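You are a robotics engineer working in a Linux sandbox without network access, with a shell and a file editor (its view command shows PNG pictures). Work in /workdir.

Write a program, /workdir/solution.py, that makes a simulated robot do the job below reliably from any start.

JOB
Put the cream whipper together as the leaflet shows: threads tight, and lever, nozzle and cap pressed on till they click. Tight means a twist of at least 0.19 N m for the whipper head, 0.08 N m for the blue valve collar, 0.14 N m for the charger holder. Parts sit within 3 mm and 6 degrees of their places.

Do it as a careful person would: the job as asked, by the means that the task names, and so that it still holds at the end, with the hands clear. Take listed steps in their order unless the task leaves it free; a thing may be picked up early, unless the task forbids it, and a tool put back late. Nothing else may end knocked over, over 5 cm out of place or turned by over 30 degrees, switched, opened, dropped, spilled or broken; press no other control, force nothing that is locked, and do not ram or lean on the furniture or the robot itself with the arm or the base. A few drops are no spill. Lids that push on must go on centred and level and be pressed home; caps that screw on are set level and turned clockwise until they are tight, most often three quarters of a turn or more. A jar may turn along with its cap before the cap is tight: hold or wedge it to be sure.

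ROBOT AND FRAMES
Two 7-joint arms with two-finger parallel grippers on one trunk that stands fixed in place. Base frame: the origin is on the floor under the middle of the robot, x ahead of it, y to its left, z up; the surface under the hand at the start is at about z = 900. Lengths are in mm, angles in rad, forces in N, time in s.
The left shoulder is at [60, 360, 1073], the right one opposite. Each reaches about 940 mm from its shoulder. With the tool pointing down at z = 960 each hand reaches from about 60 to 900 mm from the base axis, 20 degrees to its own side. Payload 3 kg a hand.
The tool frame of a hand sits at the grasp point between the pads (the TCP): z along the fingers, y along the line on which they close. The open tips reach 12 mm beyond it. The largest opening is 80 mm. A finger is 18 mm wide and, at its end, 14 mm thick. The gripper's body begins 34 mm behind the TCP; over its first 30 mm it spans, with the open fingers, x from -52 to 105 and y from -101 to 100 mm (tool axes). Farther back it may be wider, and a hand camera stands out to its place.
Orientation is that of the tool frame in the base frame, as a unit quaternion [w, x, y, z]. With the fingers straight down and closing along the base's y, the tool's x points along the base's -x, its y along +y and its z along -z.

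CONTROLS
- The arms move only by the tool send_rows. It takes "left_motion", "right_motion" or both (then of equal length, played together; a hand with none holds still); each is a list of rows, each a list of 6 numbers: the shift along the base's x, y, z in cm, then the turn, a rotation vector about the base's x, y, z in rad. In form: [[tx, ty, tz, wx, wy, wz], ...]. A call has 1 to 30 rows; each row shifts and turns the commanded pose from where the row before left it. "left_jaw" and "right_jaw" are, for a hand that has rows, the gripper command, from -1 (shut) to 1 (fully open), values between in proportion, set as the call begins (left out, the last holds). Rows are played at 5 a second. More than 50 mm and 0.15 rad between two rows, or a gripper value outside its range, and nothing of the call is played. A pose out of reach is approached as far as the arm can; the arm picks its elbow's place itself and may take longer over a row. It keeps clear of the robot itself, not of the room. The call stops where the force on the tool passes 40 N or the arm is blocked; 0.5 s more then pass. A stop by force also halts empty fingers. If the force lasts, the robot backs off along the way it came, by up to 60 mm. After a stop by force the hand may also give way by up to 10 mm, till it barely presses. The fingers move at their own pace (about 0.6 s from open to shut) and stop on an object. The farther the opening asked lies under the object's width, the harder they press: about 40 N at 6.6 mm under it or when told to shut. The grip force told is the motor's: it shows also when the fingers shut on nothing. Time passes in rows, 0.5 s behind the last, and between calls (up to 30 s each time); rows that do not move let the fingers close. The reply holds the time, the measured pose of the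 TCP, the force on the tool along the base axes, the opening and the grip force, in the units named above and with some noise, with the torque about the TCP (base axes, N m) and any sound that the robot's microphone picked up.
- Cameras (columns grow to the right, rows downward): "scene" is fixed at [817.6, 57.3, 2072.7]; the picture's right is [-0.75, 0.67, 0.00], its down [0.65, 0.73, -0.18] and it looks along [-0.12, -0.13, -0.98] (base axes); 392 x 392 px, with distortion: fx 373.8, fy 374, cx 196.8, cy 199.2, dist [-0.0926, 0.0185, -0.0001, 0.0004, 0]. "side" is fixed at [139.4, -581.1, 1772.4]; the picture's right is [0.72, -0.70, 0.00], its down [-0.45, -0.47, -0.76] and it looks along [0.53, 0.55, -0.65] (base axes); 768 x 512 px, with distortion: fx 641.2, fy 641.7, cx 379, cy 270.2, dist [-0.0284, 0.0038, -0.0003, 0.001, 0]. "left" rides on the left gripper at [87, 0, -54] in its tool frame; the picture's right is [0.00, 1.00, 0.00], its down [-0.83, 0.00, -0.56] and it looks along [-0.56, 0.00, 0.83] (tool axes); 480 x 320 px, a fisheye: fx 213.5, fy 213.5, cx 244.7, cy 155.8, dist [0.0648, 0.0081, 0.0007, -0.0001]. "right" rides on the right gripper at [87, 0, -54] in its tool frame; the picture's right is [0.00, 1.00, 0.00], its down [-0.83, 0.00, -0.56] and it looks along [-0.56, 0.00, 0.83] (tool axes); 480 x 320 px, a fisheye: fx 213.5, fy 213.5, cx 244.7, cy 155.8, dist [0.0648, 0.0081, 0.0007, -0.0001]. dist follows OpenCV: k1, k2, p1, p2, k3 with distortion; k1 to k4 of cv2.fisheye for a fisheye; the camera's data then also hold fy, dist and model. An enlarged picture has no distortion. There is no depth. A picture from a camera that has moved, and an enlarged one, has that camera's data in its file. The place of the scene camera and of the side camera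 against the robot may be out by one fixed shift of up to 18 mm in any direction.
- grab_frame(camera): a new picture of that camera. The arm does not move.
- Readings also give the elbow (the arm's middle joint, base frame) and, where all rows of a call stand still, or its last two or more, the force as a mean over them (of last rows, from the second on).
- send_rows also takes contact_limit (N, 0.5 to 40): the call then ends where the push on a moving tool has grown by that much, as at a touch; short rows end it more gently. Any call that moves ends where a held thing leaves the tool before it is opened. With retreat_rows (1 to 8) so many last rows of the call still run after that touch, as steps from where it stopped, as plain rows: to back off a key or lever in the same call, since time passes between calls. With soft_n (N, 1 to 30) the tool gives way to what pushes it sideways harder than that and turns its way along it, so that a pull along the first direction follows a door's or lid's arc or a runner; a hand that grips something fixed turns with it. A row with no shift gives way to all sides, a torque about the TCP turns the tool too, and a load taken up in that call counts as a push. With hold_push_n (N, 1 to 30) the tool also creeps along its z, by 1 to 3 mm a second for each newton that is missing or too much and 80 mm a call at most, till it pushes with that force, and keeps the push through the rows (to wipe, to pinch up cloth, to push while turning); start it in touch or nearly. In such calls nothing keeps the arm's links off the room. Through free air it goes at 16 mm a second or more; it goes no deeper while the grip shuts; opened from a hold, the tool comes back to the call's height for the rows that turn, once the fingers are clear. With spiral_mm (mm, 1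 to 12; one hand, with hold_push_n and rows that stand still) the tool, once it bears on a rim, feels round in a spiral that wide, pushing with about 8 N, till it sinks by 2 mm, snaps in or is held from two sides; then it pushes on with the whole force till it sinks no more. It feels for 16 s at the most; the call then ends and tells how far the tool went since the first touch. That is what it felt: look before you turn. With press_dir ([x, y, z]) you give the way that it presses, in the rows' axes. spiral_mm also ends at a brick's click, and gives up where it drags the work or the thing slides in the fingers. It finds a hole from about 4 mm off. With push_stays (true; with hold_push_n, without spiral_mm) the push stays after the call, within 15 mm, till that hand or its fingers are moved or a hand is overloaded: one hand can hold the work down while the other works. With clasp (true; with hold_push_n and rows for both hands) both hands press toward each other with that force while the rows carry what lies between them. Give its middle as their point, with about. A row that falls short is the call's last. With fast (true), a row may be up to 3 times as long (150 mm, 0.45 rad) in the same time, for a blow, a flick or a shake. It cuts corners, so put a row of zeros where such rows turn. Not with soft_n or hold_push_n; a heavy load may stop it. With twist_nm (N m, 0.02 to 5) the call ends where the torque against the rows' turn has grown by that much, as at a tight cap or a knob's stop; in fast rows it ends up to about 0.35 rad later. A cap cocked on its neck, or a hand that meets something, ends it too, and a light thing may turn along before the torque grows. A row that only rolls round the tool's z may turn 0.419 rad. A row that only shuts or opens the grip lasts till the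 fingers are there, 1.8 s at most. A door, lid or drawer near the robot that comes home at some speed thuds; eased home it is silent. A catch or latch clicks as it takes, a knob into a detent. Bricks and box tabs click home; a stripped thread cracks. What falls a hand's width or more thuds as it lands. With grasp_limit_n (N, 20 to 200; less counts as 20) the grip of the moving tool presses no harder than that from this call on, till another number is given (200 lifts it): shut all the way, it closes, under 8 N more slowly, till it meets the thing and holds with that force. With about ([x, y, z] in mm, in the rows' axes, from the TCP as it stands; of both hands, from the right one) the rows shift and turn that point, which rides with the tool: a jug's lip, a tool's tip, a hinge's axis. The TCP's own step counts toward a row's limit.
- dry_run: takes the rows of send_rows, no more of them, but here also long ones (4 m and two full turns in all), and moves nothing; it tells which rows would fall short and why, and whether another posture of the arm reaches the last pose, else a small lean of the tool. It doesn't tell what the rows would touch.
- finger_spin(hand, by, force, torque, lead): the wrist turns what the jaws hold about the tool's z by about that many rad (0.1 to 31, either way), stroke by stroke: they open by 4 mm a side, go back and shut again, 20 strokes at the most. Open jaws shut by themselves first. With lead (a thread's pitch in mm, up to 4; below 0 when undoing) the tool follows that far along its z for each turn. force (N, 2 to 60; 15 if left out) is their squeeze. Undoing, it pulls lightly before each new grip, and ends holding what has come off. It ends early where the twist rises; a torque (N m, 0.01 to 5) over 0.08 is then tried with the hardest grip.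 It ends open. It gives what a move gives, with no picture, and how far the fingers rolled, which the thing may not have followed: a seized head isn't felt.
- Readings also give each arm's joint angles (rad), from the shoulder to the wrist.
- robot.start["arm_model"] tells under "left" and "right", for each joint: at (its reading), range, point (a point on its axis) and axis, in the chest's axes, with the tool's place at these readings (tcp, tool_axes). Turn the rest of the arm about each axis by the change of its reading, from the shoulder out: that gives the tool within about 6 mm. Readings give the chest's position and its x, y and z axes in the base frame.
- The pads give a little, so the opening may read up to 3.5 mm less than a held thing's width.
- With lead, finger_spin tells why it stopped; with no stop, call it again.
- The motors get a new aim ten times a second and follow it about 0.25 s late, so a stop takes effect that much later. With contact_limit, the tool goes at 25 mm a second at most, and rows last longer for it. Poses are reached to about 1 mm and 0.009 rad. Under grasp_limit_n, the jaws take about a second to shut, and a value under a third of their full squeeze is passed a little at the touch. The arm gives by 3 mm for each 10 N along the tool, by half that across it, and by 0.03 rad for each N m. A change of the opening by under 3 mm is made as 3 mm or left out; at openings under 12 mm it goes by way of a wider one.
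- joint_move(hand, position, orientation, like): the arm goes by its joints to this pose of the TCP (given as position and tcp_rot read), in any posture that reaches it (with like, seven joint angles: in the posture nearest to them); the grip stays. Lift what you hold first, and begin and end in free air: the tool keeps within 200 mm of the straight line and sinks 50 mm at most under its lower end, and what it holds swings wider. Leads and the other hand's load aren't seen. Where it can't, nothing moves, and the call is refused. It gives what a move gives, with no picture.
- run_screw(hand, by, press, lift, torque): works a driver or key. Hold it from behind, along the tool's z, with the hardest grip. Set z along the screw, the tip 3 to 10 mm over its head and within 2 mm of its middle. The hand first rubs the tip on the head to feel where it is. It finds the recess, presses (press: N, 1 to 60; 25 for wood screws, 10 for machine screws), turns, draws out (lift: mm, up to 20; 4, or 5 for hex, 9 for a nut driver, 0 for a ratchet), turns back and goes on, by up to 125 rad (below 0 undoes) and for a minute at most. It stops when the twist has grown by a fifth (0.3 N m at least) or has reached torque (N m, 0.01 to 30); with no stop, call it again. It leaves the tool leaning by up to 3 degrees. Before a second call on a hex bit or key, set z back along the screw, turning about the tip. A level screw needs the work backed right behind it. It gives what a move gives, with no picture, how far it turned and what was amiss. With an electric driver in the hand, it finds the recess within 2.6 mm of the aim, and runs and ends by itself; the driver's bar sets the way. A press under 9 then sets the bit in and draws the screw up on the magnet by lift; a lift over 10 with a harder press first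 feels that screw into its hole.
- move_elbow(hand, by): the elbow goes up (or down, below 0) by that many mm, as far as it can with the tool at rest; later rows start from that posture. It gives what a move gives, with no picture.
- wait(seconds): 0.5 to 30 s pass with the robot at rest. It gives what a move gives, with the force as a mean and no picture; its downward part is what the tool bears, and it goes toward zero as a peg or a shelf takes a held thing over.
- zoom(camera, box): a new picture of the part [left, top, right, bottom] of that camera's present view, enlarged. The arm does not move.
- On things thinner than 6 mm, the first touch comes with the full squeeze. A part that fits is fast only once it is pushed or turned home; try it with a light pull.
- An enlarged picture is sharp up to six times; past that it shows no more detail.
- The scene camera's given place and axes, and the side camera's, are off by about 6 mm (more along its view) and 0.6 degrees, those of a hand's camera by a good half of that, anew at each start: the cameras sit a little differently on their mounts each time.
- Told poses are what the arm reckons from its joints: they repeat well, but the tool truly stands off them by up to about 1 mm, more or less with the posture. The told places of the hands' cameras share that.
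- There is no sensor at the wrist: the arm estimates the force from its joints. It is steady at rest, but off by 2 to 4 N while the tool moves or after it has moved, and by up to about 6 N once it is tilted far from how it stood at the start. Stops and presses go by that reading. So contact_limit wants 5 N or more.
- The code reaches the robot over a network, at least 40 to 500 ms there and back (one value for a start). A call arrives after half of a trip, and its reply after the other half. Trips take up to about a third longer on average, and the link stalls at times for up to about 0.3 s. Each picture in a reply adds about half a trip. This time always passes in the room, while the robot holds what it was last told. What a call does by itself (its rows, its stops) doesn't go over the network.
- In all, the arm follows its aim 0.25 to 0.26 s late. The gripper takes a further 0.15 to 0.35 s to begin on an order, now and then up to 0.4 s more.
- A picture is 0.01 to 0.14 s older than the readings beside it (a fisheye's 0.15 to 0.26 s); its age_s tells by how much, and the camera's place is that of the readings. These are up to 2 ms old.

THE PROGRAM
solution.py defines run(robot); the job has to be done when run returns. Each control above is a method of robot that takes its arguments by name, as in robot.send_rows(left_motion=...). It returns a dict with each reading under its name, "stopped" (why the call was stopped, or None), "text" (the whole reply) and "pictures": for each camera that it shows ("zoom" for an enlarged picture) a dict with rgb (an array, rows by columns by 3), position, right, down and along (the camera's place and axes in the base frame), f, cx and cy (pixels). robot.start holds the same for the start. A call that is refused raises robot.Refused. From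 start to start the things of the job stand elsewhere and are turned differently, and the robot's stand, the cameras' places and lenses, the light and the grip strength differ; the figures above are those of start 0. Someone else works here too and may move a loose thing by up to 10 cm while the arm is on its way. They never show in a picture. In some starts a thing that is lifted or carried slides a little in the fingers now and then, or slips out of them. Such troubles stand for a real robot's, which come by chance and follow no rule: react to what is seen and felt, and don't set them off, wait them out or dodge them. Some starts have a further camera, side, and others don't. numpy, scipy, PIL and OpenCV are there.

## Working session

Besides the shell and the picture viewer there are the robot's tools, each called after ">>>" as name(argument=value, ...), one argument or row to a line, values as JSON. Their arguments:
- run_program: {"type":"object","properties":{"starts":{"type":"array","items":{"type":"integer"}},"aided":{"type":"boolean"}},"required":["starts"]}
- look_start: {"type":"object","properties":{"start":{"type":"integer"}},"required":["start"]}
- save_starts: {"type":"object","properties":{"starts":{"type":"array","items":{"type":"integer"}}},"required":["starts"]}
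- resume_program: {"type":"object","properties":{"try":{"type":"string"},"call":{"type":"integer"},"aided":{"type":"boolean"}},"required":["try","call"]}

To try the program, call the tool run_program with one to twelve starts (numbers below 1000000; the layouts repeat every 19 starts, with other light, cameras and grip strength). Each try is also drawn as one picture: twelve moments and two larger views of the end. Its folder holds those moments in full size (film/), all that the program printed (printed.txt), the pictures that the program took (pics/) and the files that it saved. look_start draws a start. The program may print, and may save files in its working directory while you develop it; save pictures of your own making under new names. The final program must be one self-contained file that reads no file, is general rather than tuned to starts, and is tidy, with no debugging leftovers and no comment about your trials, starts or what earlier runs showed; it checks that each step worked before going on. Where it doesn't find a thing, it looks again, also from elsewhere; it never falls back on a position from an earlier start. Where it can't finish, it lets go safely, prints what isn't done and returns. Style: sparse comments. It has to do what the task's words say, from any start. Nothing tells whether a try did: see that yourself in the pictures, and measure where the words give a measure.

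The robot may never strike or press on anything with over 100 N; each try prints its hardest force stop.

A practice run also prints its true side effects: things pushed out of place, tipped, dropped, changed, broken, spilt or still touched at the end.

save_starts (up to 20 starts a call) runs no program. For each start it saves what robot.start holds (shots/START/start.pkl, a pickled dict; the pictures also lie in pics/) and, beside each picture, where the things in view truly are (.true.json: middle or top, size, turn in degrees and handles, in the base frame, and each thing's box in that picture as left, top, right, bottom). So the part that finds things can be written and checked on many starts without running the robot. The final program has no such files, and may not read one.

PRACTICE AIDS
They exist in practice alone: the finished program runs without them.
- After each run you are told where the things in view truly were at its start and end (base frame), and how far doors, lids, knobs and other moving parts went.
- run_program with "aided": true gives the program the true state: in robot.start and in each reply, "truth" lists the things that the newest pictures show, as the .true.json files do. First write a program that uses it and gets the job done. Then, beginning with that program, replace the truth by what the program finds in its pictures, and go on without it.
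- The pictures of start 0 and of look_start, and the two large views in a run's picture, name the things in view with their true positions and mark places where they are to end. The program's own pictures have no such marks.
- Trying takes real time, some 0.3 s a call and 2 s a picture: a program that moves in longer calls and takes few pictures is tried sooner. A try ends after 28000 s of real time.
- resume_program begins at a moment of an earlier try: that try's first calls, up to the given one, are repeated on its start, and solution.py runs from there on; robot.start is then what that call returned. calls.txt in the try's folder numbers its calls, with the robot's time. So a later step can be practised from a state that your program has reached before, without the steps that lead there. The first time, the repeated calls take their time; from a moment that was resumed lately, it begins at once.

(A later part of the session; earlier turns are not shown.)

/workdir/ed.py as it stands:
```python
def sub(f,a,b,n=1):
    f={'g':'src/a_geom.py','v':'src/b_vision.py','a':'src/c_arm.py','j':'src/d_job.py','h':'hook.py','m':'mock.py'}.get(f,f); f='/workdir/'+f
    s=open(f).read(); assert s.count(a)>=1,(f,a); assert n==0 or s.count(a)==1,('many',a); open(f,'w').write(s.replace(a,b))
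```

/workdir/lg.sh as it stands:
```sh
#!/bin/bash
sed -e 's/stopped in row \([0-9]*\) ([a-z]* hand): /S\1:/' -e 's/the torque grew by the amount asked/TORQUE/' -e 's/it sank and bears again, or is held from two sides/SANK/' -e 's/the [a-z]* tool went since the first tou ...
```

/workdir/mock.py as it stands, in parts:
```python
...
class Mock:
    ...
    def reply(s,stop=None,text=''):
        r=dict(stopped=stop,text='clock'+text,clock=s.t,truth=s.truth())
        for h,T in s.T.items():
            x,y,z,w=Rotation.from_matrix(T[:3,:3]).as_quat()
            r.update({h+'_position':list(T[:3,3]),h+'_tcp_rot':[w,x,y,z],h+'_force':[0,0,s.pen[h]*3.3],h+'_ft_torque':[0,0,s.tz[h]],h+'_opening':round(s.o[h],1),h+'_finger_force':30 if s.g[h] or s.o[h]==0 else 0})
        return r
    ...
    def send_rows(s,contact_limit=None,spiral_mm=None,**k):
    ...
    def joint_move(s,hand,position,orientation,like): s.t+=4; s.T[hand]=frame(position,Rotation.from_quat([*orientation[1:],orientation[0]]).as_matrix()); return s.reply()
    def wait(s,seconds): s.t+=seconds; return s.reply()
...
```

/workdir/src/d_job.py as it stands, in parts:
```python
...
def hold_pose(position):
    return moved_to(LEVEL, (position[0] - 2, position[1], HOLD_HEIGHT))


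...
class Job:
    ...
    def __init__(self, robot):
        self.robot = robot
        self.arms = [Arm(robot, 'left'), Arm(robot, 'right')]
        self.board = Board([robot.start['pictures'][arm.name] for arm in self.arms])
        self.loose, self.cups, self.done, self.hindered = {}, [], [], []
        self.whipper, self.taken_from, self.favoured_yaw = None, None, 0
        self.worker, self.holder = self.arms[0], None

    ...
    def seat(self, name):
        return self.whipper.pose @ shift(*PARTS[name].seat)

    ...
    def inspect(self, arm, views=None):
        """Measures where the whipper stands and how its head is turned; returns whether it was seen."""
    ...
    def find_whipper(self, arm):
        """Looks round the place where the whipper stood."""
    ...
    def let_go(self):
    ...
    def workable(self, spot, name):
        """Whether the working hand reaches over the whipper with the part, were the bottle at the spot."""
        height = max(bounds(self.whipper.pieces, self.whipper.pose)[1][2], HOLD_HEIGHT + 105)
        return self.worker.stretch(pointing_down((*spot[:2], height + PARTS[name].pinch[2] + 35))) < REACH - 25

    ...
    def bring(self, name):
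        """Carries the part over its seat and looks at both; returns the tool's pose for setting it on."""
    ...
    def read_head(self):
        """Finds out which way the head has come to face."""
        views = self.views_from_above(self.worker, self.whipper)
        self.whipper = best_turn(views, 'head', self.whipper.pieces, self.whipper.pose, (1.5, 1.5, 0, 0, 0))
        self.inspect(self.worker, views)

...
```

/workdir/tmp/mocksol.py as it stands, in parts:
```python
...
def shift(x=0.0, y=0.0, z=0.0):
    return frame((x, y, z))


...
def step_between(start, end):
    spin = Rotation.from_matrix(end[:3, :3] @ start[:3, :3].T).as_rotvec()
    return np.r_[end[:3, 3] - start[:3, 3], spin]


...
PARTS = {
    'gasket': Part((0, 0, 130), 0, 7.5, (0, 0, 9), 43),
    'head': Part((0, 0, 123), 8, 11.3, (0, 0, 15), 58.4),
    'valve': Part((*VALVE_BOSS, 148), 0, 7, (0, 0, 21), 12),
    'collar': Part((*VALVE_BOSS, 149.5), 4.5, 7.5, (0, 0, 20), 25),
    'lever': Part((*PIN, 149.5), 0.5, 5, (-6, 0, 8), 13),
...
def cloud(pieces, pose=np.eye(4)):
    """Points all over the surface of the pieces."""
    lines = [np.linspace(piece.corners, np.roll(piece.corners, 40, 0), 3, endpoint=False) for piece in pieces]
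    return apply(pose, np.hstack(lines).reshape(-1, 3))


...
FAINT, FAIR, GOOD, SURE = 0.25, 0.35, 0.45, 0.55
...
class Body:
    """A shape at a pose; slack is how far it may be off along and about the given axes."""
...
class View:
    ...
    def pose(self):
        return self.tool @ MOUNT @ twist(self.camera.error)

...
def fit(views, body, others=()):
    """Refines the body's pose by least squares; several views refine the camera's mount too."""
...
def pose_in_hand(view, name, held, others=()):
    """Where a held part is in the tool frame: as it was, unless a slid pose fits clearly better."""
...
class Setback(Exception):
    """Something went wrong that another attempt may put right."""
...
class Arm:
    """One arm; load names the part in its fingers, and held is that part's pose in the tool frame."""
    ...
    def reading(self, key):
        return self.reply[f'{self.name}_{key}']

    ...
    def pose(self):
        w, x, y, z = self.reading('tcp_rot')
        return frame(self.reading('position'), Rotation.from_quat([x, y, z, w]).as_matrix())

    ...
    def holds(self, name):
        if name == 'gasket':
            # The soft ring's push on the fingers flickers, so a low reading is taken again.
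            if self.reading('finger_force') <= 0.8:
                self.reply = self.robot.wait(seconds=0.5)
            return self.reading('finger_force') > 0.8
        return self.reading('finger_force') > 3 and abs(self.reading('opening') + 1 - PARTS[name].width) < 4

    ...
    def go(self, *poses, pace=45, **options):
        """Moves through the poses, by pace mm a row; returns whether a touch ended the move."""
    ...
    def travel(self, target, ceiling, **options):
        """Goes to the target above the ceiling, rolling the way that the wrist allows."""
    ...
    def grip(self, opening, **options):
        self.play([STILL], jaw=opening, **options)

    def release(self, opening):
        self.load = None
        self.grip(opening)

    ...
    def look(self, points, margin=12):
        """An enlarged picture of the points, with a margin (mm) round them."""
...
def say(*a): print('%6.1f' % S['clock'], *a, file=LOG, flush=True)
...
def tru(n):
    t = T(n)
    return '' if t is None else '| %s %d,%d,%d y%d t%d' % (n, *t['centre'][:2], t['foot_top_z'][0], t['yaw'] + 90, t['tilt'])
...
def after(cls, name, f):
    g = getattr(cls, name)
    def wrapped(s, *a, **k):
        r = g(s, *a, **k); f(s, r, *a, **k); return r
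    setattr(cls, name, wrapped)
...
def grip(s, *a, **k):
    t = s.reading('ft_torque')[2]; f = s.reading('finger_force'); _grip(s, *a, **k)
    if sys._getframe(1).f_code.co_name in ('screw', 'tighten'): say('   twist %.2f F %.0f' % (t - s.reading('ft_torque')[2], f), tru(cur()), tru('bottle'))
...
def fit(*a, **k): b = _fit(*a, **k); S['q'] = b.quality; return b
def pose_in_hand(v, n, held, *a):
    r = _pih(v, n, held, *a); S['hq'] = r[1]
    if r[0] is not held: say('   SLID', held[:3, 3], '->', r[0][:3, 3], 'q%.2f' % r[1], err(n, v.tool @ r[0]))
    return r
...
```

```bash
cd /workdir && sed -n '/PLAN lever/,/PRINT charger: in place/p' runs/020_start111/log.txt | ./lg.sh | cut -c1-175 | grep -v -E "trouble|inspect| scan"
```

```text
 370 PLAN lever right yaw -0 lean 0 bottle [576.   21.8] | bottle 576,22,964 y-9 t0
 373.4     travel/go [ 576.3   22.  1188.2] F [-0.8  1.5 -0.7] o 80.1 0.1 | lever 601,-150,964 y0 t0 head pan,tilt: [-0.051,0.616]
 377.9     travel/go [ 576.6   22.4 1188.7] F [-0.1  0.7  0.1] o 80.1 0.1 | lever 601,-150,964 y0 t0 head pan,tilt: [-0.051,0.616]
 382.7     travel/go [ 612.8 -153.8 1018. ] F [-0.8  1.  -0.9] o 29 0 | lever 601,-150,964 y0 t0 head pan,tilt: [-0.051,0.616]
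 384     close_on/go [ 612.5 -150.2 1005.9] F [-0.7  0.2  0. ] o 29 0 | lever 601,-150,964 y0 t0 head pan,tilt: [-0.051,0.616]
 385.8     close_on/go [ 613.9 -150.4  983.7] F [-0.8  0.   1.2] o 29 0.1 | lever 601,-150,964 y0 t0 head pan,tilt: [-0.051,0.616]
 387     close_on/go [ 613.3 -151.3  978.8] F [-0.6  0.7  1.2] o 29 0 | lever 601,-150,964 y0 t0 head pan,tilt: [-0.051,0.616]
 388.2     grip/grip [ 613.3 -151.3  978.8] F [-0.7  0.7  1.2] o 12.1 30.6 | lever 601,-151,964 y-1 t0 head pan,tilt: [-0.051,0.616]
 388.2 gripped lever q1.00 skew 0 err [-0.2 -0.3 -0.1] dyaw 1.1 o 12.1 30.6
 389.7     pick/go [ 613.6 -151.  1003.7] F [-0.2  1.6 -1.8] o 12.1 31.2 | lever 602,-150,989 y-1 t0 head pan,tilt: [-0.051,0.616]
 396.3     travel/go [ 601.9   -8.  1190.8] F [-0.8 -0.5 -0.1] o 11.9 31.4 | lever 607,-14,1142 y140 t41 head pan,tilt: [-0.051,0.616]
 398.1     travel/go [ 601.8   17.5 1190.9] F [-1.   0.1 -1. ] o 11.9 30.9 | lever 609,15,1142 y166 t41 head pan,tilt: [-0.051,0.616]
 398.1 hover lever yaw 169 lean 0 q0.72 whipper err [-0.3 -0.1 -0. ] dyaw -0.6 held q0.05 [-6.1 -0.  14.8] err [ 5.1  0.2 34.1] dyaw 3.3 tilt 0/true 41
 402.7     lower/go [ 601.3   17.3 1150.5] F [-0.7  1.1  0.9] o 11.9 31.2 | lever 609,15,1102 y167 t41 head pan,tilt: [-0.051,0.616]
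 404.3     lower/go [ 601.5   17.3 1150.2] F [0.1 1.  1.3] o 11.9 31.5 | lever 609,15,1102 y167 t40 head pan,tilt: [-0.051,0.616]
 416.9     attempt/lower [ 604.6   16.4 1140.6] F [-1.2  1.1  1.9] o 11.9 30.8 | lever 614,12,1097 y162 t32 went [3.1,-0.8,-9.7] head pan,tilt: [-0.051,0.616] S3:SANK; the com
 416.9 lower lever False off [ 3.6 -0.8 12.3] | lever 614,12,1097 y162 t32
 418.6     travel/go [ 601.7   17.4 1190.9] F [-0.4  0.3  0. ] o 11.9 30.5 | lever 611,13,1148 y162 t31 head pan,tilt: [-0.051,0.616]
 418.6 hover lever yaw 169 lean 0 q0.78 whipper err [-0.6 -0.  -0. ] dyaw -0.6 held q0.12 [-6.1 -0.  14.8] err [ 3.   2.1 28.1] dyaw 7.6 tilt 0/true 31
 423.6     lower/go [ 600.6   16.9 1148.4] F [0.8 0.4 1. ] o 11.9 31.1 | lever 610,13,1105 y162 t31 head pan,tilt: [-0.051,0.616]
 425.2     lower/go [ 600.5   16.9 1148.4] F [0.3 0.6 1.4] o 11.9 31.1 | lever 610,13,1105 y162 t31 head pan,tilt: [-0.051,0.616]
 435.6     attempt/lower [ 602.9   16.7 1140. ] F [-1.3  0.1  2.2] o 11.9 31.3 | lever 614,12,1102 y160 t23 went [2.6,-0.2,-8.1] head pan,tilt: [-0.051,0.616] S3:SANK; the com
 435.6 lower lever False off [ 2.1 -0.6 11.7] | lever 614,12,1102 y160 t23
 437.3     travel/go [ 601.6   17.6 1191.2] F [-0.5  0.  -0.5] o 11.9 31.5 | lever 613,13,1154 y160 t22 head pan,tilt: [-0.051,0.616]
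 437.3 hover lever yaw 170 lean 0 q0.72 whipper err [-0.6 -0.1 -0. ] dyaw -0.5 held q0.09 [-6.1 -0.  14.8] err [ 0.8  2.3 22.4] dyaw 9.2 tilt 0/true 22
 442.2     lower/go [ 599.8   17.8 1147.2] F [0.1 1.3 0.9] o 11.9 30.6 | lever 611,13,1110 y161 t22 head pan,tilt: [-0.051,0.616]
 443.8     lower/go [ 599.7   17.7 1147.2] F [-0.1  1.   1.2] o 11.9 31 | lever 611,13,1110 y161 t22 head pan,tilt: [-0.051,0.616]
 452.3     attempt/lower [ 602.1   17.7 1138.6] F [-0.1  0.2  1.4] o 11.9 31.2 | lever 615,12,1108 y160 t13 went [2.4,0.1,-8.5] head pan,tilt: [-0.051,0.616] S3:SANK; the comm
 452.3 lower lever False off [ 1.4  0.5 10.3] | lever 615,12,1108 y160 t13
 452.3 PRINT lever: it does not go onto its seat
 458.9     travel/go [ 612.5 -151.2 1164.1] F [-0.6  0.9 -0.9] o 11.9 31.1 | lever 599,-148,1134 y-9 t12 head pan,tilt: [-0.051,0.616]
 460.9     travel/go [ 614.1 -150.6 1003.8] F [-1.5  1.   0.2] o 11.9 30.7 | lever 601,-147,973 y-10 t13 head pan,tilt: [-0.051,0.616]
 463.5     set_down/go [ 613.1 -150.5  985. ] F [-0.8  0.6  0.5] o 11.9 31.2 | lever 599,-146,964 y-12 t0 head pan,tilt: [-0.051,0.616]
 464.7     grip/grip [ 613.1 -150.6  984.9] F [-0.8  0.3  0. ] o 24.9 0 | lever 599,-146,964 y-12 t0 head pan,tilt: [-0.051,0.616]
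 466.2     set_down/go [ 612.6 -150.7 1009.9] F [-1.6  0.4 -0.9] o 24.9 0.1 | lever 599,-146,964 y-12 t0 head pan,tilt: [-0.051,0.616]
 466.2 cleared | lever 599,-146,964 y-12 t0
 468.6     travel/go [ 553.1 -150.3 1209.6] F [-1.   1.   0.2] o 80.1 0.1 | lever 599,-146,964 y-12 t0 head pan,tilt: [-0.051,0.616]
 468.6   found lever q1.00 err [-0.7 -0.5  0. ] dyaw 0.1
 468.6 PLAN lever right yaw -12 lean 0 bottle [575.4  21.8] | bottle 576,22,964 y-9 t0
 475.7     travel/go [ 610.4 -149.5 1019. ] F [-1.   0.2  0.7] o 28.6 0.2 | lever 599,-146,964 y-12 t0 head pan,tilt: [-0.051,0.616]
 477     close_on/go [ 610.6 -149.4 1006.1] F [-0.4  0.8  0.4] o 28.6 0 | lever 599,-146,964 y-12 t0 head pan,tilt: [-0.051,0.616]
 478.8     close_on/go [ 611.1 -149.   983.5] F [-0.9  0.4  1.4] o 28.6 0.1 | lever 599,-146,964 y-12 t0 head pan,tilt: [-0.051,0.616]
 480.1     close_on/go [ 610.6 -149.3  977.9] F [0.7 1.3 1.1] o 28.6 0.1 | lever 599,-146,964 y-12 t0 head pan,tilt: [-0.051,0.616]
 481.3     grip/grip [ 610.6 -149.3  977.9] F [0.8 1.3 1.1] o 12.1 31.3 | lever 599,-146,964 y-13 t0 head pan,tilt: [-0.051,0.616]
 481.3 gripped lever q0.95 skew 0 err [-0.5 -0.7 -0. ] dyaw 1.2 o 12.1 31.3
 482.7     pick/go [ 610.7 -149.3 1003.3] F [-0.8  0.6 -2. ] o 12.1 31 | lever 599,-146,989 y-13 t0 head pan,tilt: [-0.051,0.616]
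 484.3     travel/go [ 609.8 -149.9 1153.8] F [-1.5  1.2 -1.4] o 0 21.6 | lever 600,-150,964 y-1 t0 head pan,tilt: [-0.051,0.616] heard: thud S6:the held thing left the tool; 
 484.3 PRINT lever: it slipped out of the fingers
 485.6     grip/grip [ 610.1 -150.1 1153.9] F [-0.1  0.7 -1.6] o 25.1 0 | lever 600,-150,964 y-1 t0 head pan,tilt: [-0.051,0.616]
 487     set_down/go [ 610.4 -150.1 1178.6] F [-1.   0.2 -1.8] o 25.1 0.1 | lever 600,-150,964 y-1 t0 head pan,tilt: [-0.051,0.616]
 487 cleared | lever 600,-150,964 y-1 t0
 488.6     travel/go [ 550.  -149.7 1209.7] F [-0.6 -0.2  0.3] o 80.1 0 | lever 600,-150,964 y-1 t0 head pan,tilt: [-0.051,0.616]
 488.6   found lever q1.00 err [-0.4 -0.9  0. ] dyaw 0.2
 488.6 PLAN lever right yaw -1 lean 0 bottle [575.4  21.8] | bottle 576,22,964 y-9 t0
 494.9     travel/go [ 612.4 -151.7 1018. ] F [-0.7 -0.3  0.9] o 28.6 0 | lever 600,-150,964 y-1 t0 head pan,tilt: [-0.051,0.616]
 496.2     close_on/go [ 612.9 -150.1 1006.5] F [-1.1  0.1 -0.5] o 28.6 0.2 | lever 600,-150,964 y-1 t0 head pan,tilt: [-0.051,0.616]
 498     close_on/go [ 612.8 -151.2  984.1] F [-0.5  0.5  1.4] o 28.6 0.1 | lever 600,-150,964 y-1 t0 head pan,tilt: [-0.051,0.616]
 499.5     close_on/go [ 612.7 -151.2  977.5] F [-1.   0.   0.9] o 28.6 0 | lever 600,-150,964 y-1 t0 head pan,tilt: [-0.051,0.616]
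 500.7     grip/grip [ 612.7 -151.2  977.5] F [-1.   0.1  0.9] o 12.1 30.2 | lever 600,-150,964 y-2 t0 head pan,tilt: [-0.051,0.616]
 500.7 gripped lever q1.00 skew 0 err [ 0.2 -1.  -0. ] dyaw 1.1 o 12.1 30.2
 502.1     pick/go [ 612.4 -151.2 1002.6] F [ 0.   0.6 -2.5] o 12.1 31.3 | lever 600,-150,989 y-2 t0 head pan,tilt: [-0.051,0.616]
 508.7     travel/go [ 601.8   -8.6 1189.6] F [-1.6  0.1 -0.8] o 12.1 30.7 | lever 612,-16,1176 y142 t0 head pan,tilt: [-0.051,0.616]
 510.7     travel/go [ 600.6   17.6 1189.5] F [-1.4  0.  -0.7] o 12.1 30.9 | lever 613,15,1176 y169 t1 head pan,tilt: [-0.051,0.616]
 510.7 hover lever yaw 170 lean 0 q0.80 whipper err [-0.4 -0.1 -0. ] dyaw -0.5 held q0.89 [-6.   0.  13.5] err [-0.   0.4 -0.1] dyaw 0.7
 515.5     lower/go [ 600.2   17.3 1141.7] F [-0.5  0.7  0.4] o 12.1 30.7 | lever 613,15,1128 y169 t0 head pan,tilt: [-0.051,0.616]
 518.4     lower/go [ 601.    17.3 1127.2] F [-0.4  1.6  1.2] o 12.1 31.3 | lever 613,15,1114 y169 t0 head pan,tilt: [-0.051,0.616]
 518.4 lower lever True off [0.1 0.  0.2] | lever 613,15,1114 y169 t0
 519.4     fasten/press [ 601.    17.4 1127.1] F [-0.4  1.4  4.3] o 12.1 31.3 | lever 613,15,1114 y169 t0 head pan,tilt: [-0.051,0.616]
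 520.4     fasten/press [ 601.    17.5 1127.1] F [-0.6  1.1  7.6] o 12.1 30.8 | lever 613,15,1114 y169 t1 head pan,tilt: [-0.051,0.616]
 521.5     fasten/press [ 601.1   17.6 1127. ] F [-0.9  0.7 10.9] o 12.1 31.3 | lever 613,16,1114 y169 t1 head pan,tilt: [-0.051,0.616]
 522.5     fasten/press [ 601.3   17.7 1126.9] F [-1.1  0.3 14.2] o 12.1 30.9 | lever 614,16,1113 y169 t1 head pan,tilt: [-0.051,0.616]
 523.6     fasten/press [ 601.5   17.5 1125.9] F [-1.8 -0.3 15.7] o 12.1 31.5 | lever 614,15,1113 y169 t0 head pan,tilt: [-0.051,0.616] heard: snap
 524.4     fasten/press [ 601.4   17.5 1126. ] F [-1.   1.6  1.1] o 12.1 30.8 | lever 614,15,1113 y169 t0 head pan,tilt: [-0.051,0.616]
 525.6     grip/grip [ 601.4   17.6 1125.9] F [-0.9  1.8  0.2] o 20.2 0.1 | lever 614,15,1113 y169 t0 head pan,tilt: [-0.051,0.616]
 527     probe/go [ 601.1   17.  1159.1] F [-1.2  0.7 -1.2] o 20.2 0 | lever 614,15,1113 y169 t0 head pan,tilt: [-0.051,0.616]
 528.5     travel/go [ 601.    17.9 1159.9] F [-1.5  1.1  0. ] o 20.2 0 | lever 614,15,1113 y169 t0 head pan,tilt: [-0.051,0.616]
 529.7     grip/grip [ 600.9   18.  1159.5] F [-1.   0.8 -0.1] o 0 22.9 | lever 614,15,1113 y169 t0 head pan,tilt: [-0.051,0.616]
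 533.1     probe/go [ 600.9   16.7 1140.5] F [-0.3  0.2  0.4] o 0 23.1 | lever 614,15,1113 y169 t0 head pan,tilt: [-0.051,0.616]
 534.6     probe/go [ 601.2   16.9 1160.3] F [-1.3  0.4 -1. ] o 0 23 | lever 614,15,1113 y169 t0 head pan,tilt: [-0.051,0.616]
 534.6 probe lever -1 | lever 614,15,1113 y169 t0 | bottle 576,22,964 y-9 t0
 534.6 PRINT lever: clicked on (-1 mm)
 539.2     travel/go [ 575.7   22.2 1209.4] F [-0.6 -0.1  0.5] o 79.9 0.1 | charger 745,-160,964 y0 t0 head pan,tilt: [-0.051,0.616]
 543.7     travel/go [ 575.    22.1 1210.1] F [-0.4 -0.1  0.1] o 79.9 0 | charger 745,-160,964 y0 t0 head pan,tilt: [-0.051,0.616]
 543.7 PLAN charger right yaw 0 lean 0 bottle [575.8  22.1] | bottle 576,22,964 y-9 t0
 549     travel/go [ 744.2 -163.7 1055.7] F [-1.4  0.6  0. ] o 33.7 0.1 | charger 745,-160,964 y0 t0 head pan,tilt: [-0.051,0.616]
 550.3     close_on/go [ 745.5 -159.8 1044.2] F [-1.5  0.9 -0.4] o 33.7 0 | charger 745,-160,964 y0 t0 head pan,tilt: [-0.051,0.616]
 552.2     close_on/go [ 746.1 -160.5 1022.2] F [-0.9  0.8  1.2] o 33.7 0 | charger 745,-160,964 y0 t0 head pan,tilt: [-0.051,0.616]
 553.6     close_on/go [ 745.4 -159.2 1016. ] F [-0.5  0.5  0.8] o 33.7 0.1 | charger 745,-160,964 y0 t0 head pan,tilt: [-0.051,0.616]
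 554.8     grip/grip [ 745.4 -159.3 1016.2] F [-0.1  0.2  0.8] o 17.4 30.8 | charger 745,-159,964 y0 t0 head pan,tilt: [-0.051,0.616]
 554.8 gripped charger q0.83 skew 0 err [ 0.5 -0.2 -0. ] o 17.4 30.8
 556.1     pick/go [ 745.6 -159.4 1041.3] F [-0.5  0.3  0.9] o 0 24.4 | charger 745,-156,963 y-1 t9 head pan,tilt: [-0.051,0.616] S4:the held thing left the tool; the commande
 556.1 PRINT charger: it slipped out of the fingers
 557.4     grip/grip [ 745.7 -159.4 1041.3] F [-0.6  0.8 -0.2] o 29.9 0 | charger 746,-156,963 y-1 t9 head pan,tilt: [-0.051,0.616]
 558.8     set_down/go [ 745.2 -159.5 1066.3] F [-0.3  0.5 -0.9] o 29.9 0 | charger 746,-156,963 y-1 t9 head pan,tilt: [-0.051,0.616]
 558.8 cleared | charger 746,-156,963 y-1 t9
 561     travel/go [ 684.9 -159.5 1209.7] F [ 0.2  0.1 -0.1] o 80.1 0 | charger 746,-156,963 y-1 t9 head pan,tilt: [-0.051,0.616]
 567.8     travel/go [ 576.    22.  1209.5] F [-0.4  1.2 -0.1] o 80.1 0.1 | charger 746,-156,963 y-1 t9 head pan,tilt: [-0.051,0.616]
 572.2     travel/go [ 576.3   21.9 1210. ] F [-0.1 -0.5 -0.7] o 80.1 0.1 | charger 746,-156,963 y-1 t9 head pan,tilt: [-0.051,0.616]
 572.2 on_seat charger q0.09 err [-165.9  190.9  148.5] tilt 1/true 9
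 577.8     travel/go [ 748.4 -219.2 1210.5] F [-1.6  0.4  1.1] o 80.1 0 | charger 746,-156,963 y-1 t9 head pan,tilt: [-0.051,0.616]
 577.8   found charger q0.73 err [-0.8 -2.3  1. ] tilt 12/true 9
 577.8 PLAN charger right yaw 81 lean 12 bottle [575.8  22.1] | bottle 576,22,964 y-9 t0
 584.5     travel/go [ 747.  -145.8 1054.2] F [ 0.2 -0.2 -0.2] o 34.1 0 | charger 746,-156,963 y-1 t9 head pan,tilt: [-0.051,0.616]
 585.8     close_on/go [ 746.8 -148.2 1043.9] F [0.8 1.  0.8] o 34.1 0 | charger 746,-156,963 y-1 t9 head pan,tilt: [-0.051,0.616]
 587.6     close_on/go [ 745.9 -152.9 1021.7] F [-1.3  2.   1.2] o 34.1 0 | charger 746,-156,963 y-1 t9 head pan,tilt: [-0.051,0.616]
 589.1     close_on/go [ 746.  -154.  1015.4] F [-0.5  0.   1. ] o 34.1 0.1 | charger 746,-156,963 y-1 t9 head pan,tilt: [-0.051,0.616]
 590.1     grip/grip [ 745.7 -154.  1015.1] F [ 0.7  0.  -0.8] o 17.2 30.9 | charger 746,-156,963 y-1 t9 head pan,tilt: [-0.051,0.616]
 590.1 gripped charger q0.60 skew 0 err [-0.9 -1.8  1. ] tilt 12/true 9 o 17.2 30.9
 591.5     pick/go [ 745.6 -154.1 1040.4] F [-0.2  0.6 -1.7] o 17.2 31 | charger 746,-156,988 y-1 t9 head pan,tilt: [-0.051,0.616]
 593.2     travel/go [ 743.9 -154.5 1136.2] F [-0.4 -0.1 -0.4] o 0 23.4 | charger 751,-142,964 y5 t0 head pan,tilt: [-0.051,0.616] S4:the held thing left the tool; the command
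 593.2 PRINT charger: it slipped out of the fingers
 594.4     grip/grip [ 743.9 -154.5 1135.8] F [-0.9  0.6  0.2] o 29.9 0 | charger 751,-142,964 y5 t0 head pan,tilt: [-0.051,0.616]
 595.9     set_down/go [ 743.7 -154.3 1160.8] F [-0.6  1.5 -0.2] o 29.9 0.2 | charger 751,-142,964 y5 t0 head pan,tilt: [-0.051,0.616]
 595.9 cleared | charger 751,-142,964 y5 t0
 599.7     travel/go [ 683.6 -155.3 1210.8] F [ 0.6  1.1 -0.4] o 79.6 0.1 | charger 751,-142,964 y5 t0 head pan,tilt: [-0.051,0.616]
 599.7   found charger q0.70 err [ 0.2 -0.3  0. ]
 599.7 PLAN charger right yaw 45 lean 0 bottle [575.8  22.1] | bottle 576,22,964 y-9 t0
 607.7     travel/go [ 752.  -140.9 1055.7] F [-1.8  1.6 -0.7] o 34.3 0.1 | charger 751,-142,964 y5 t0 head pan,tilt: [-0.051,0.616]
 609.1     close_on/go [ 750.9 -142.6 1043.6] F [-0.7  0.1  0.5] o 34.3 0 | charger 751,-142,964 y5 t0 head pan,tilt: [-0.051,0.616]
 610.9     close_on/go [ 751.  -141.  1022.3] F [-1.5  0.5  1. ] o 34.3 0.1 | charger 751,-142,964 y5 t0 head pan,tilt: [-0.051,0.616]
 612.3     close_on/go [ 751.8 -142.9 1015.6] F [0.  0.6 0.3] o 34.3 0.1 | charger 751,-142,964 y5 t0 head pan,tilt: [-0.051,0.616]
 613.6     grip/grip [ 751.9 -142.9 1016.8] F [0.2 1.4 1.7] o 16.9 30.6 | charger 752,-143,964 y6 t1 head pan,tilt: [-0.051,0.616]
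 613.6 gripped charger q0.78 skew 0 err [ 0.2  0.2 -0. ] o 16.9 30.6
 615     pick/go [ 751.3 -142.8 1040.4] F [-1.3 -0.2 -0.6] o 16.9 31.3 | charger 751,-143,988 y6 t1 head pan,tilt: [-0.051,0.616]
 617.3     travel/go [ 711.  -128.9 1229.3] F [ 0.2  0.2 -0.3] o 0 21.9 | charger 722,-152,964 y11 t1 head pan,tilt: [-0.051,0.616] heard: thud S9:the held thing left the tool
 617.3 PRINT charger: it slipped out of the fingers
 618.5     grip/grip [ 711.  -128.7 1229.2] F [-0.3  0.3 -0.6] o 29.9 0.1 | charger 723,-152,964 y11 t0 head pan,tilt: [-0.051,0.616]
 620     set_down/go [ 705.7 -130.6 1254.1] F [-0.8  1.  -0.9] o 29.9 0.2 | charger 723,-152,964 y11 t0 head pan,tilt: [-0.051,0.616]
 620 cleared | charger 723,-152,964 y11 t0
 622.4     travel/go [ 645.2 -131.  1210.5] F [-0.8  0.9  0.2] o 80.1 0 | charger 723,-152,964 y11 t0 head pan,tilt: [-0.051,0.616]
 622.4   found charger q0.56 err [10.5 -7.1  0. ] tilt 25/true 0
 622.4 PLAN charger right yaw -39 lean 24 bottle [575.8  22.1] | bottle 576,22,964 y-9 t0
 628.4     travel/go [ 714.6 -143.  1048.3] F [ 0.3  1.  -1.1] o 33.9 0 | charger 723,-152,964 y11 t0 head pan,tilt: [-0.051,0.616]
 628.4 PRINT charger: it is no longer where it was seen
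 629.9     grip/grip [ 714.6 -143.1 1048.5] F [ 0.4  1.  -1. ] o 39.8 0.1 | charger 723,-152,964 y11 t0 head pan,tilt: [-0.051,0.616]
 631.3     set_down/go [ 714.4 -143.2 1073.5] F [ 0.2  1.5 -2.2] o 39.8 0.1 | charger 723,-152,964 y11 t0 head pan,tilt: [-0.051,0.616]
 631.3 cleared | charger 723,-152,964 y11 t0
 634.5     travel/go [ 684.5 -167.3 1210.4] F [-0.6  0.4 -0.7] o 79.9 0.1 | charger 723,-152,964 y11 t0 head pan,tilt: [-0.051,0.616]
 634.5   found charger q0.59 err [-0.3  0.4  0. ]
 634.5 PLAN charger right yaw 0 lean 0 bottle [575.8  22.1] | bottle 576,22,964 y-9 t0
 641.3     travel/go [ 723.1 -151.5 1056. ] F [-1.3  0.2  0.3] o 34.1 0 | charger 723,-152,964 y11 t0 head pan,tilt: [-0.051,0.616]
 642.7     close_on/go [ 723.8 -152.5 1044. ] F [-0.5  1.9  0.2] o 34.1 0 | charger 723,-152,964 y11 t0 head pan,tilt: [-0.051,0.616]
 644.5     close_on/go [ 723.2 -152.1 1021.8] F [0.4 1.3 1. ] o 34.1 0.1 | charger 723,-152,964 y11 t0 head pan,tilt: [-0.051,0.616]
 645.7     close_on/go [ 723.5 -151.5 1016.1] F [-0.1  1.4  1.5] o 34.1 0.1 | charger 723,-152,964 y11 t0 head pan,tilt: [-0.051,0.616]
 647     grip/grip [ 723.5 -151.5 1016.4] F [-0.7  0.7  0.7] o 17.2 31 | charger 723,-151,964 y11 t1 head pan,tilt: [-0.051,0.616]
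 647 gripped charger q0.56 skew 0 err [ 0.7 -0.5 -0. ] o 17.2 31
 648.4     pick/go [ 723.7 -151.4 1040.6] F [-1.4  0.6 -1. ] o 17.2 30.8 | charger 723,-151,988 y11 t1 head pan,tilt: [-0.051,0.616]
 652.5     travel/go [ 578.7   36.5 1229.6] F [ 0.2  1.2 -0.1] o 17.2 31 | charger 578,36,1177 y45 t1 head pan,tilt: [-0.051,0.616]
 652.5 hover charger yaw 34 lean 0 q0.75 whipper err [ 0.   0.2 -0. ] dyaw -1 held q0.70 [-0.1 -0.  52.4] err [0.7 0.5 0.2]
 657.6     lower/go [ 578.7   36.3 1180. ] F [-0.2  0.2  1. ] o 17.2 31.3 | charger 578,36,1127 y45 t1 head pan,tilt: [-0.051,0.616]
 660.5     lower/go [ 579.5   37.5 1164.9] F [-0.3  0.8  1.7] o 17.2 30.8 | charger 579,37,1112 y45 t1 head pan,tilt: [-0.051,0.616]
 660.5 lower charger True off [0.6 0.5 0.5] | charger 579,37,1112 y45 t1
 661.7     grip/grip [ 579.5   37.5 1164.8] F [-0.6  0.7  1.2] o 30.1 0 | charger 579,37,1112 y45 t0 head pan,tilt: [-0.051,0.616]
 663.2     probe/go [ 578.7   37.7 1207.5] F [-0.2  0.6 -0.6] o 30.1 0.1 | charger 579,37,1112 y45 t0 head pan,tilt: [-0.051,0.616]
 665.5     travel/go [ 580.1   37.  1207.6] F [-0.4  1.   1. ] o 30.1 0 | charger 579,37,1112 y45 t0 head pan,tilt: [-0.051,0.616]
 666.7     grip/grip [ 580.1   36.9 1207.6] F [-0.3  1.   0.9] o 0 24.1 | charger 579,37,1112 y45 t0 head pan,tilt: [-0.051,0.616]
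 670.1     probe/go [ 578.2   36.8 1189.6] F [-1.5  0.9  1.5] o 0 23.6 | charger 579,37,1112 y45 t0 head pan,tilt: [-0.051,0.616]
 671.5     probe/go [ 578.3   36.7 1209.3] F [-0.6  1.  -0.4] o 0 24.2 | charger 579,37,1112 y45 t0 head pan,tilt: [-0.051,0.616]
 671.5 probe charger -0 | charger 579,37,1112 y45 t0 | bottle 576,22,964 y-9 t0
 671.5 PRINT charger: in place (-0 mm)
```

```bash
cd /workdir; grep -h "hover" runs/01[36]_*/log.txt runs/020_*/log.txt | awk '{for(i=1;i<=NF;i++) if($i=="held") print $3, $(i+1)}' | sort | awk '{if(c[$1]++<5) a[$1]=a[$1]" "$2} END{for(k in a) print k, a[k]}'; grep -h "hover" runs/016_*/log.txt runs/020_*/log.txt | awk '{print $8}' | sort | head -8 | xargs; for f in tmp/mo_1*.txt; do echo "$f $(grep -c landed $f) $(tail -1 $f | cut -c1-60) $(grep WARN $f | grep -v 'hands left head' | wc -l)"; done
```

```text
cap  q0.92 q0.95 q0.95 q0.96 q0.98
gasket  q0.14 q0.15 q0.16 q0.18 q0.19
holder  q0.67 q0.73 q0.83 q0.83 q0.84
charger  q0.48 q0.50 q0.51 q0.58 q0.61
lever  q0.05 q0.09 q0.12 q0.80 q0.81
valve  q0.79 q0.79 q0.82 q0.84 q0.84
nozzle  q0.55 q0.68 q0.73 q0.73 q0.73
head  q0.55 q0.55 q0.57 q0.57 q0.57
collar  q0.65 q0.77 q0.77 q0.81 q0.81
q0.00 q0.47 q0.49 q0.50 q0.51 q0.52 q0.52 q0.54
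tmp/mo_1*.txt   0grep: tmp/mo_1*.txt: No such file or directory
tail: cannot open 'tmp/mo_1*.txt' for reading: No such file or directory
grep: tmp/mo_1*.txt: No such file or directory
```

```bash
cd /workdir && ps aux | grep -c "mock"; cat mockloop.sh; grep -h "hover.* q0.00 " runs/016_*/log.txt runs/020_*/log.txt | cut -c1-200; grep -n "reply\|59\b" src/*.py
```

```text
1
#!/bin/bash
# ./mockloop.sh PROB s1 s2 ...  (uses tmp/mocksol.py) -> tmp/mo_S.txt
export PYTHONPATH=.:$PYTHONPATH OMP_NUM_THREADS=1 OPENBLAS_NUM_THREADS=1 SOL=/workdir/tmp/mocksol.py; cd /workdir; p=$1; shift
for s in "$@"; do nice -n 19 timeout 1500 python mock.py $s $p > tmp/mo_$s.txt 2>&1; done
 512.5 hover charger yaw 76 lean 67 q0.00 whipper err [ 0.2  0.2 -0. ] dyaw -1.5 held q0.77 [41.4  0.  27.6] err [-0.3 -0.4  1.4] tilt 0/true 7
src/c_arm.py:66:        self.robot, self.name, self.reply = robot, name, robot.start
src/c_arm.py:74:        return self.reply[f'{self.name}_{key}']
src/c_arm.py:89:                self.reply = self.robot.wait(seconds=0.5)
src/c_arm.py:119:        self.reply = self.robot.send_rows(**options)
src/c_arm.py:121:                            for line in self.reply['text'].splitlines())
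src/c_arm.py:125:        return self.reply['stopped']
src/c_arm.py:194:        self.reply = self.robot.joint_move(hand=self.name, position=pose[:3, 3].tolist(),
src/d_job.py:190:        if self.holder is arm and abs(arm.reading('opening') - 59) < 4:
src/d_job.py:206:        if abs(arm.reading('opening') - 59) > 4:
```

```bash
cd /workdir && export PYTHONPATH=.:$PYTHONPATH; cat > tmp/e3.py <<'E'
from ed import sub
sub('a','''    def __init__(self, robot, name):
        self.robot, self.name, self.reply = robot, name, robot.start
''','''    def __init__(self, robot, name, reply):
        self.robot, self.name, self.reply = robot, name, reply
''')
sub('a','self.reply = self.robot.wait(seconds=0.5)','self.reply.update(self.robot.wait(seconds=0.5))')
sub('a','self.reply = self.robot.send_rows(**options)','self.reply.update(self.robot.send_rows(**options))')
sub('a','''        self.reply = self.robot.joint_move(hand=self.name, position=pose[:3, 3].tolist(),
                                           orientation=[w, x, y, z], like=list(like))''','''        self.reply.update(self.robot.joint_move(hand=self.name, position=pose[:3, 3].tolist(),
                                                orientation=[w, x, y, z], like=list(like)))''')
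sub('a','''        return self.reading('finger_force') > 3 and abs(self.reading('opening') + 1 - PARTS[name].width) < 4
''','''        width = BOTTLE_WIDTH if name == 'bottle' else PARTS[name].width
        return self.reading('finger_force') > 3 and abs(self.reading('opening') + 1 - width) < 4
''')
sub('a','''            self.load = None
            raise Setback('it slipped out of the fingers')''','''            lost, self.load = self.load, None
            raise Setback(f'the {lost} slipped out of the fingers')''')
sub('g','''VALVE_BOSS, CHARGER_BOSS, PIN =''','''BOTTLE_WIDTH = 60
VALVE_BOSS, CHARGER_BOSS, PIN =''')
sub('j','''        self.robot = robot
        self.arms = [Arm(robot, 'left'), Arm(robot, 'right')]
''','''        self.robot, latest_reply = robot, dict(robot.start)
        self.arms = [Arm(robot, name, latest_reply) for name in ('left', 'right')]
''')
sub('j','''        if self.holder is arm and abs(arm.reading('opening') - 59) < 4:
''','''        if self.holder is arm and arm.holds('bottle'):
''')
sub('j','''        if not arm.go(hold @ shift(z=-70), pace=10, contact_limit=15):
            view = arm.look(cloud(self.whipper.pieces, self.whipper.pose))
            still_there = fit([view], Body(self.whipper.pieces, self.whipper.pose)).quality > FAINT
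            if still_there and not arm.go(hold, pace=5, contact_limit=10):
                arm.grip(0, grasp_limit_n=200)
        if abs(arm.reading('opening') - 59) > 4:
            self.let_go()
            raise Setback('the hand missed the bottle')
        self.whipper.quality = 0
''','''        if not arm.go(hold @ shift(z=-70), pace=10, contact_limit=15):
            view = arm.look(cloud(self.whipper.pieces, self.whipper.pose))
            still_there = fit([view], Body(self.whipper.pieces, self.whipper.pose)).quality > FAINT
            if still_there and not arm.go(hold, pace=5, contact_limit=10):
                self.clasp()
                return
        self.let_go()
        raise Setback('the hand did not get to the bottle')

    def clasp(self):
        """Shuts the holding hand on the bottle, which may shift it a little."""
        self.holder.grip(0, grasp_limit_n=200)
        self.whipper.quality = 0
        if not self.holder.holds('bottle'):
            raise Setback('the fingers missed the bottle')
        self.holder.load = 'bottle'

    def renew_hold(self):
        """Grips the bottle anew if it is seen to have slid in the fingers; returns whether it had."""
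        hold = hold_pose(self.whipper.pose[:3, 3])
        slid = abs(step_between(self.holder.pose, hold)[0]) > 4
        if slid:
            self.holder.release(70)
            self.holder.go(hold, pace=5, contact_limit=10)
            self.clasp()
        return slid
''')
sub('j','''            arm.grip(65)
            arm.grip(0)
''','''            arm.release(65)
            self.clasp()
''')
sub('j','''        if self.whipper.quality < FAIR and self.workable(self.whipper.pose[:3, 3], name):
            self.inspect(arm)
''','''        if self.whipper.quality < FAIR:
            self.find_whipper(arm)
            if self.renew_hold():
                self.find_whipper(arm)
''')
sub('j','''        """Looks round the place where the whipper stood."""
        stood = self.whipper.pose
''','''        """Measures the whipper where it stood, or else looks for it round that place."""
        if self.inspect(arm):
            return
        stood = self.whipper.pose
''')
sub('j','''        if not self.inspect(arm):
            self.find_whipper(arm)
''','''        self.find_whipper(arm)
''')
sub('j','''            held, _ = pose_in_hand(view, name, arm.held, [self.whipper])
            if held is arm.held:
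''','''            held, quality = pose_in_hand(view, name, arm.held, [self.whipper])
            if quality < FAINT and name != 'gasket':
                raise Setback('it has turned in the fingers')
            if held is arm.held:
''')
sub('j','''else (2, 2, 0, 0, 0, 1)
''','''else (8, 2, 0, 0, 0, 5)
''')
sub('j','''            self.whipper.pose = body.pose
        return self.seat(name) @ placement
''','''            self.whipper = body
        return self.bring(name) if self.renew_hold() else self.seat(name) @ placement
''')
sub('j','''            self.holder.grip(64)
''','''            self.holder.release(64)
''')
sub('j','''            self.holder.grip(0)
            self.read_head()''','''            self.clasp()
            self.read_head()''')
sub('j','''            arm.travel(shift(z=25) @ tool, self.ceiling)
            arm.go(shift(z=-2) @ tool, pace=3''','''            arm.travel(shift(z=40) @ tool, self.ceiling)
            arm.go(shift(z=-2) @ tool, pace=3''')
sub('h',"'chest', ","'chest', 'head pan', ")
sub('h','''_grip = Arm.grip
''','''after(Job, 'renew_hold', lambda j, r: r and say('RENEWED', j.holder.pose[:3, 3], tru('bottle')))
_grip = Arm.grip
''')
E
python tmp/e3.py; sed -n '/def face_lever_away/,$p' src/d_job.py
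```

```text
    def face_lever_away(self):
        """Turns the whole whipper until the lever's pin points away from the holding hand."""
        arm = self.worker
        remaining = (bearing(self.whipper.pose[:3, 0]) - 180) % 360
        if abs(wrap(remaining)) > 20:
            tool = pointing_down(apply(self.seat('head'), (0, 0, 26)), 45)
            arm.travel(tool, self.ceiling, jaw=72)
            self.holder.release(64)
            strokes = int(remaining / 90) + 1
            for _ in range(strokes):
                arm.roll(-remaining / strokes, 54)
                arm.roll(remaining / strokes, 68)
            self.clasp()
            self.read_head()

    def read_head(self):
        """Finds out which way the head has come to face."""
        views = self.views_from_above(self.worker, self.whipper)
        self.whipper = best_turn(views, 'head', self.whipper.pieces, self.whipper.pose, (1.5, 1.5, 0, 0, 0))
        self.inspect(self.worker, views)

    def add(self, name):
        """Fits one part, trying again after setbacks, and then also with the hand turned."""
        near, self.hindered, self.worker.clicked = None, [], False
        for yaw in (0, 0, 45, -45, 0, 90, -90, 0, 45, -45):
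            self.favoured_yaw = yaw
            try:
                if name not in self.loose and not self.find(name, near):
                    break
                self.attempt(name)
                return
            except (Setback, self.robot.Refused) as trouble:
                print(f'{name}: {trouble}')
                if isinstance(trouble, Hindrance):
                    self.hindered.append(self.worker)
                with suppress(Setback, self.robot.Refused):
                    if self.worker is self.holder:
                        self.let_go()
                    else:
                        self.set_down(name, self.taken_from)
                near = self.loose.pop(name, self.worker).pose[:3, 3]
        raise Setback(f'the {name} could not be found or fitted')

    def assemble(self):
        self.survey(list(AREAS))
        if 'bottle' not in self.loose:
            raise Setback('the bottle is nowhere to be seen')
        self.whipper = self.loose.pop('bottle')
        self.cups = [Body(CUPS[name], self.loose[name].pose) for name in CUPS if name in self.loose]
        for name, part in PARTS.items():
            self.add(name)
            self.done.append(name)
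            self.whipper.pieces = self.whipper.pieces + placed(SHAPES[name], shift(*part.seat))
            if name == 'head':
                self.read_head()
                self.face_lever_away()
            else:
                self.inspect(self.worker)

    def stand_clear(self):
        with suppress(Setback, self.robot.Refused):
            if self.worker.load:
                self.set_down(self.worker.load, self.taken_from)
            if self.worker is not self.holder:
                self.withdraw(self.worker)
        with suppress(Setback, self.robot.Refused):
            self.let_go()


def run(robot):
    job = Job(robot)
    try:
        job.assemble()
    except Exception as trouble:
        print(f'Stopped: {trouble}.')
    job.stand_clear()
    missing = [name for name in PARTS if name not in job.done]
    print(f'Not fitted: {", ".join(missing)}.' if missing else 'The whipper is assembled.')
```

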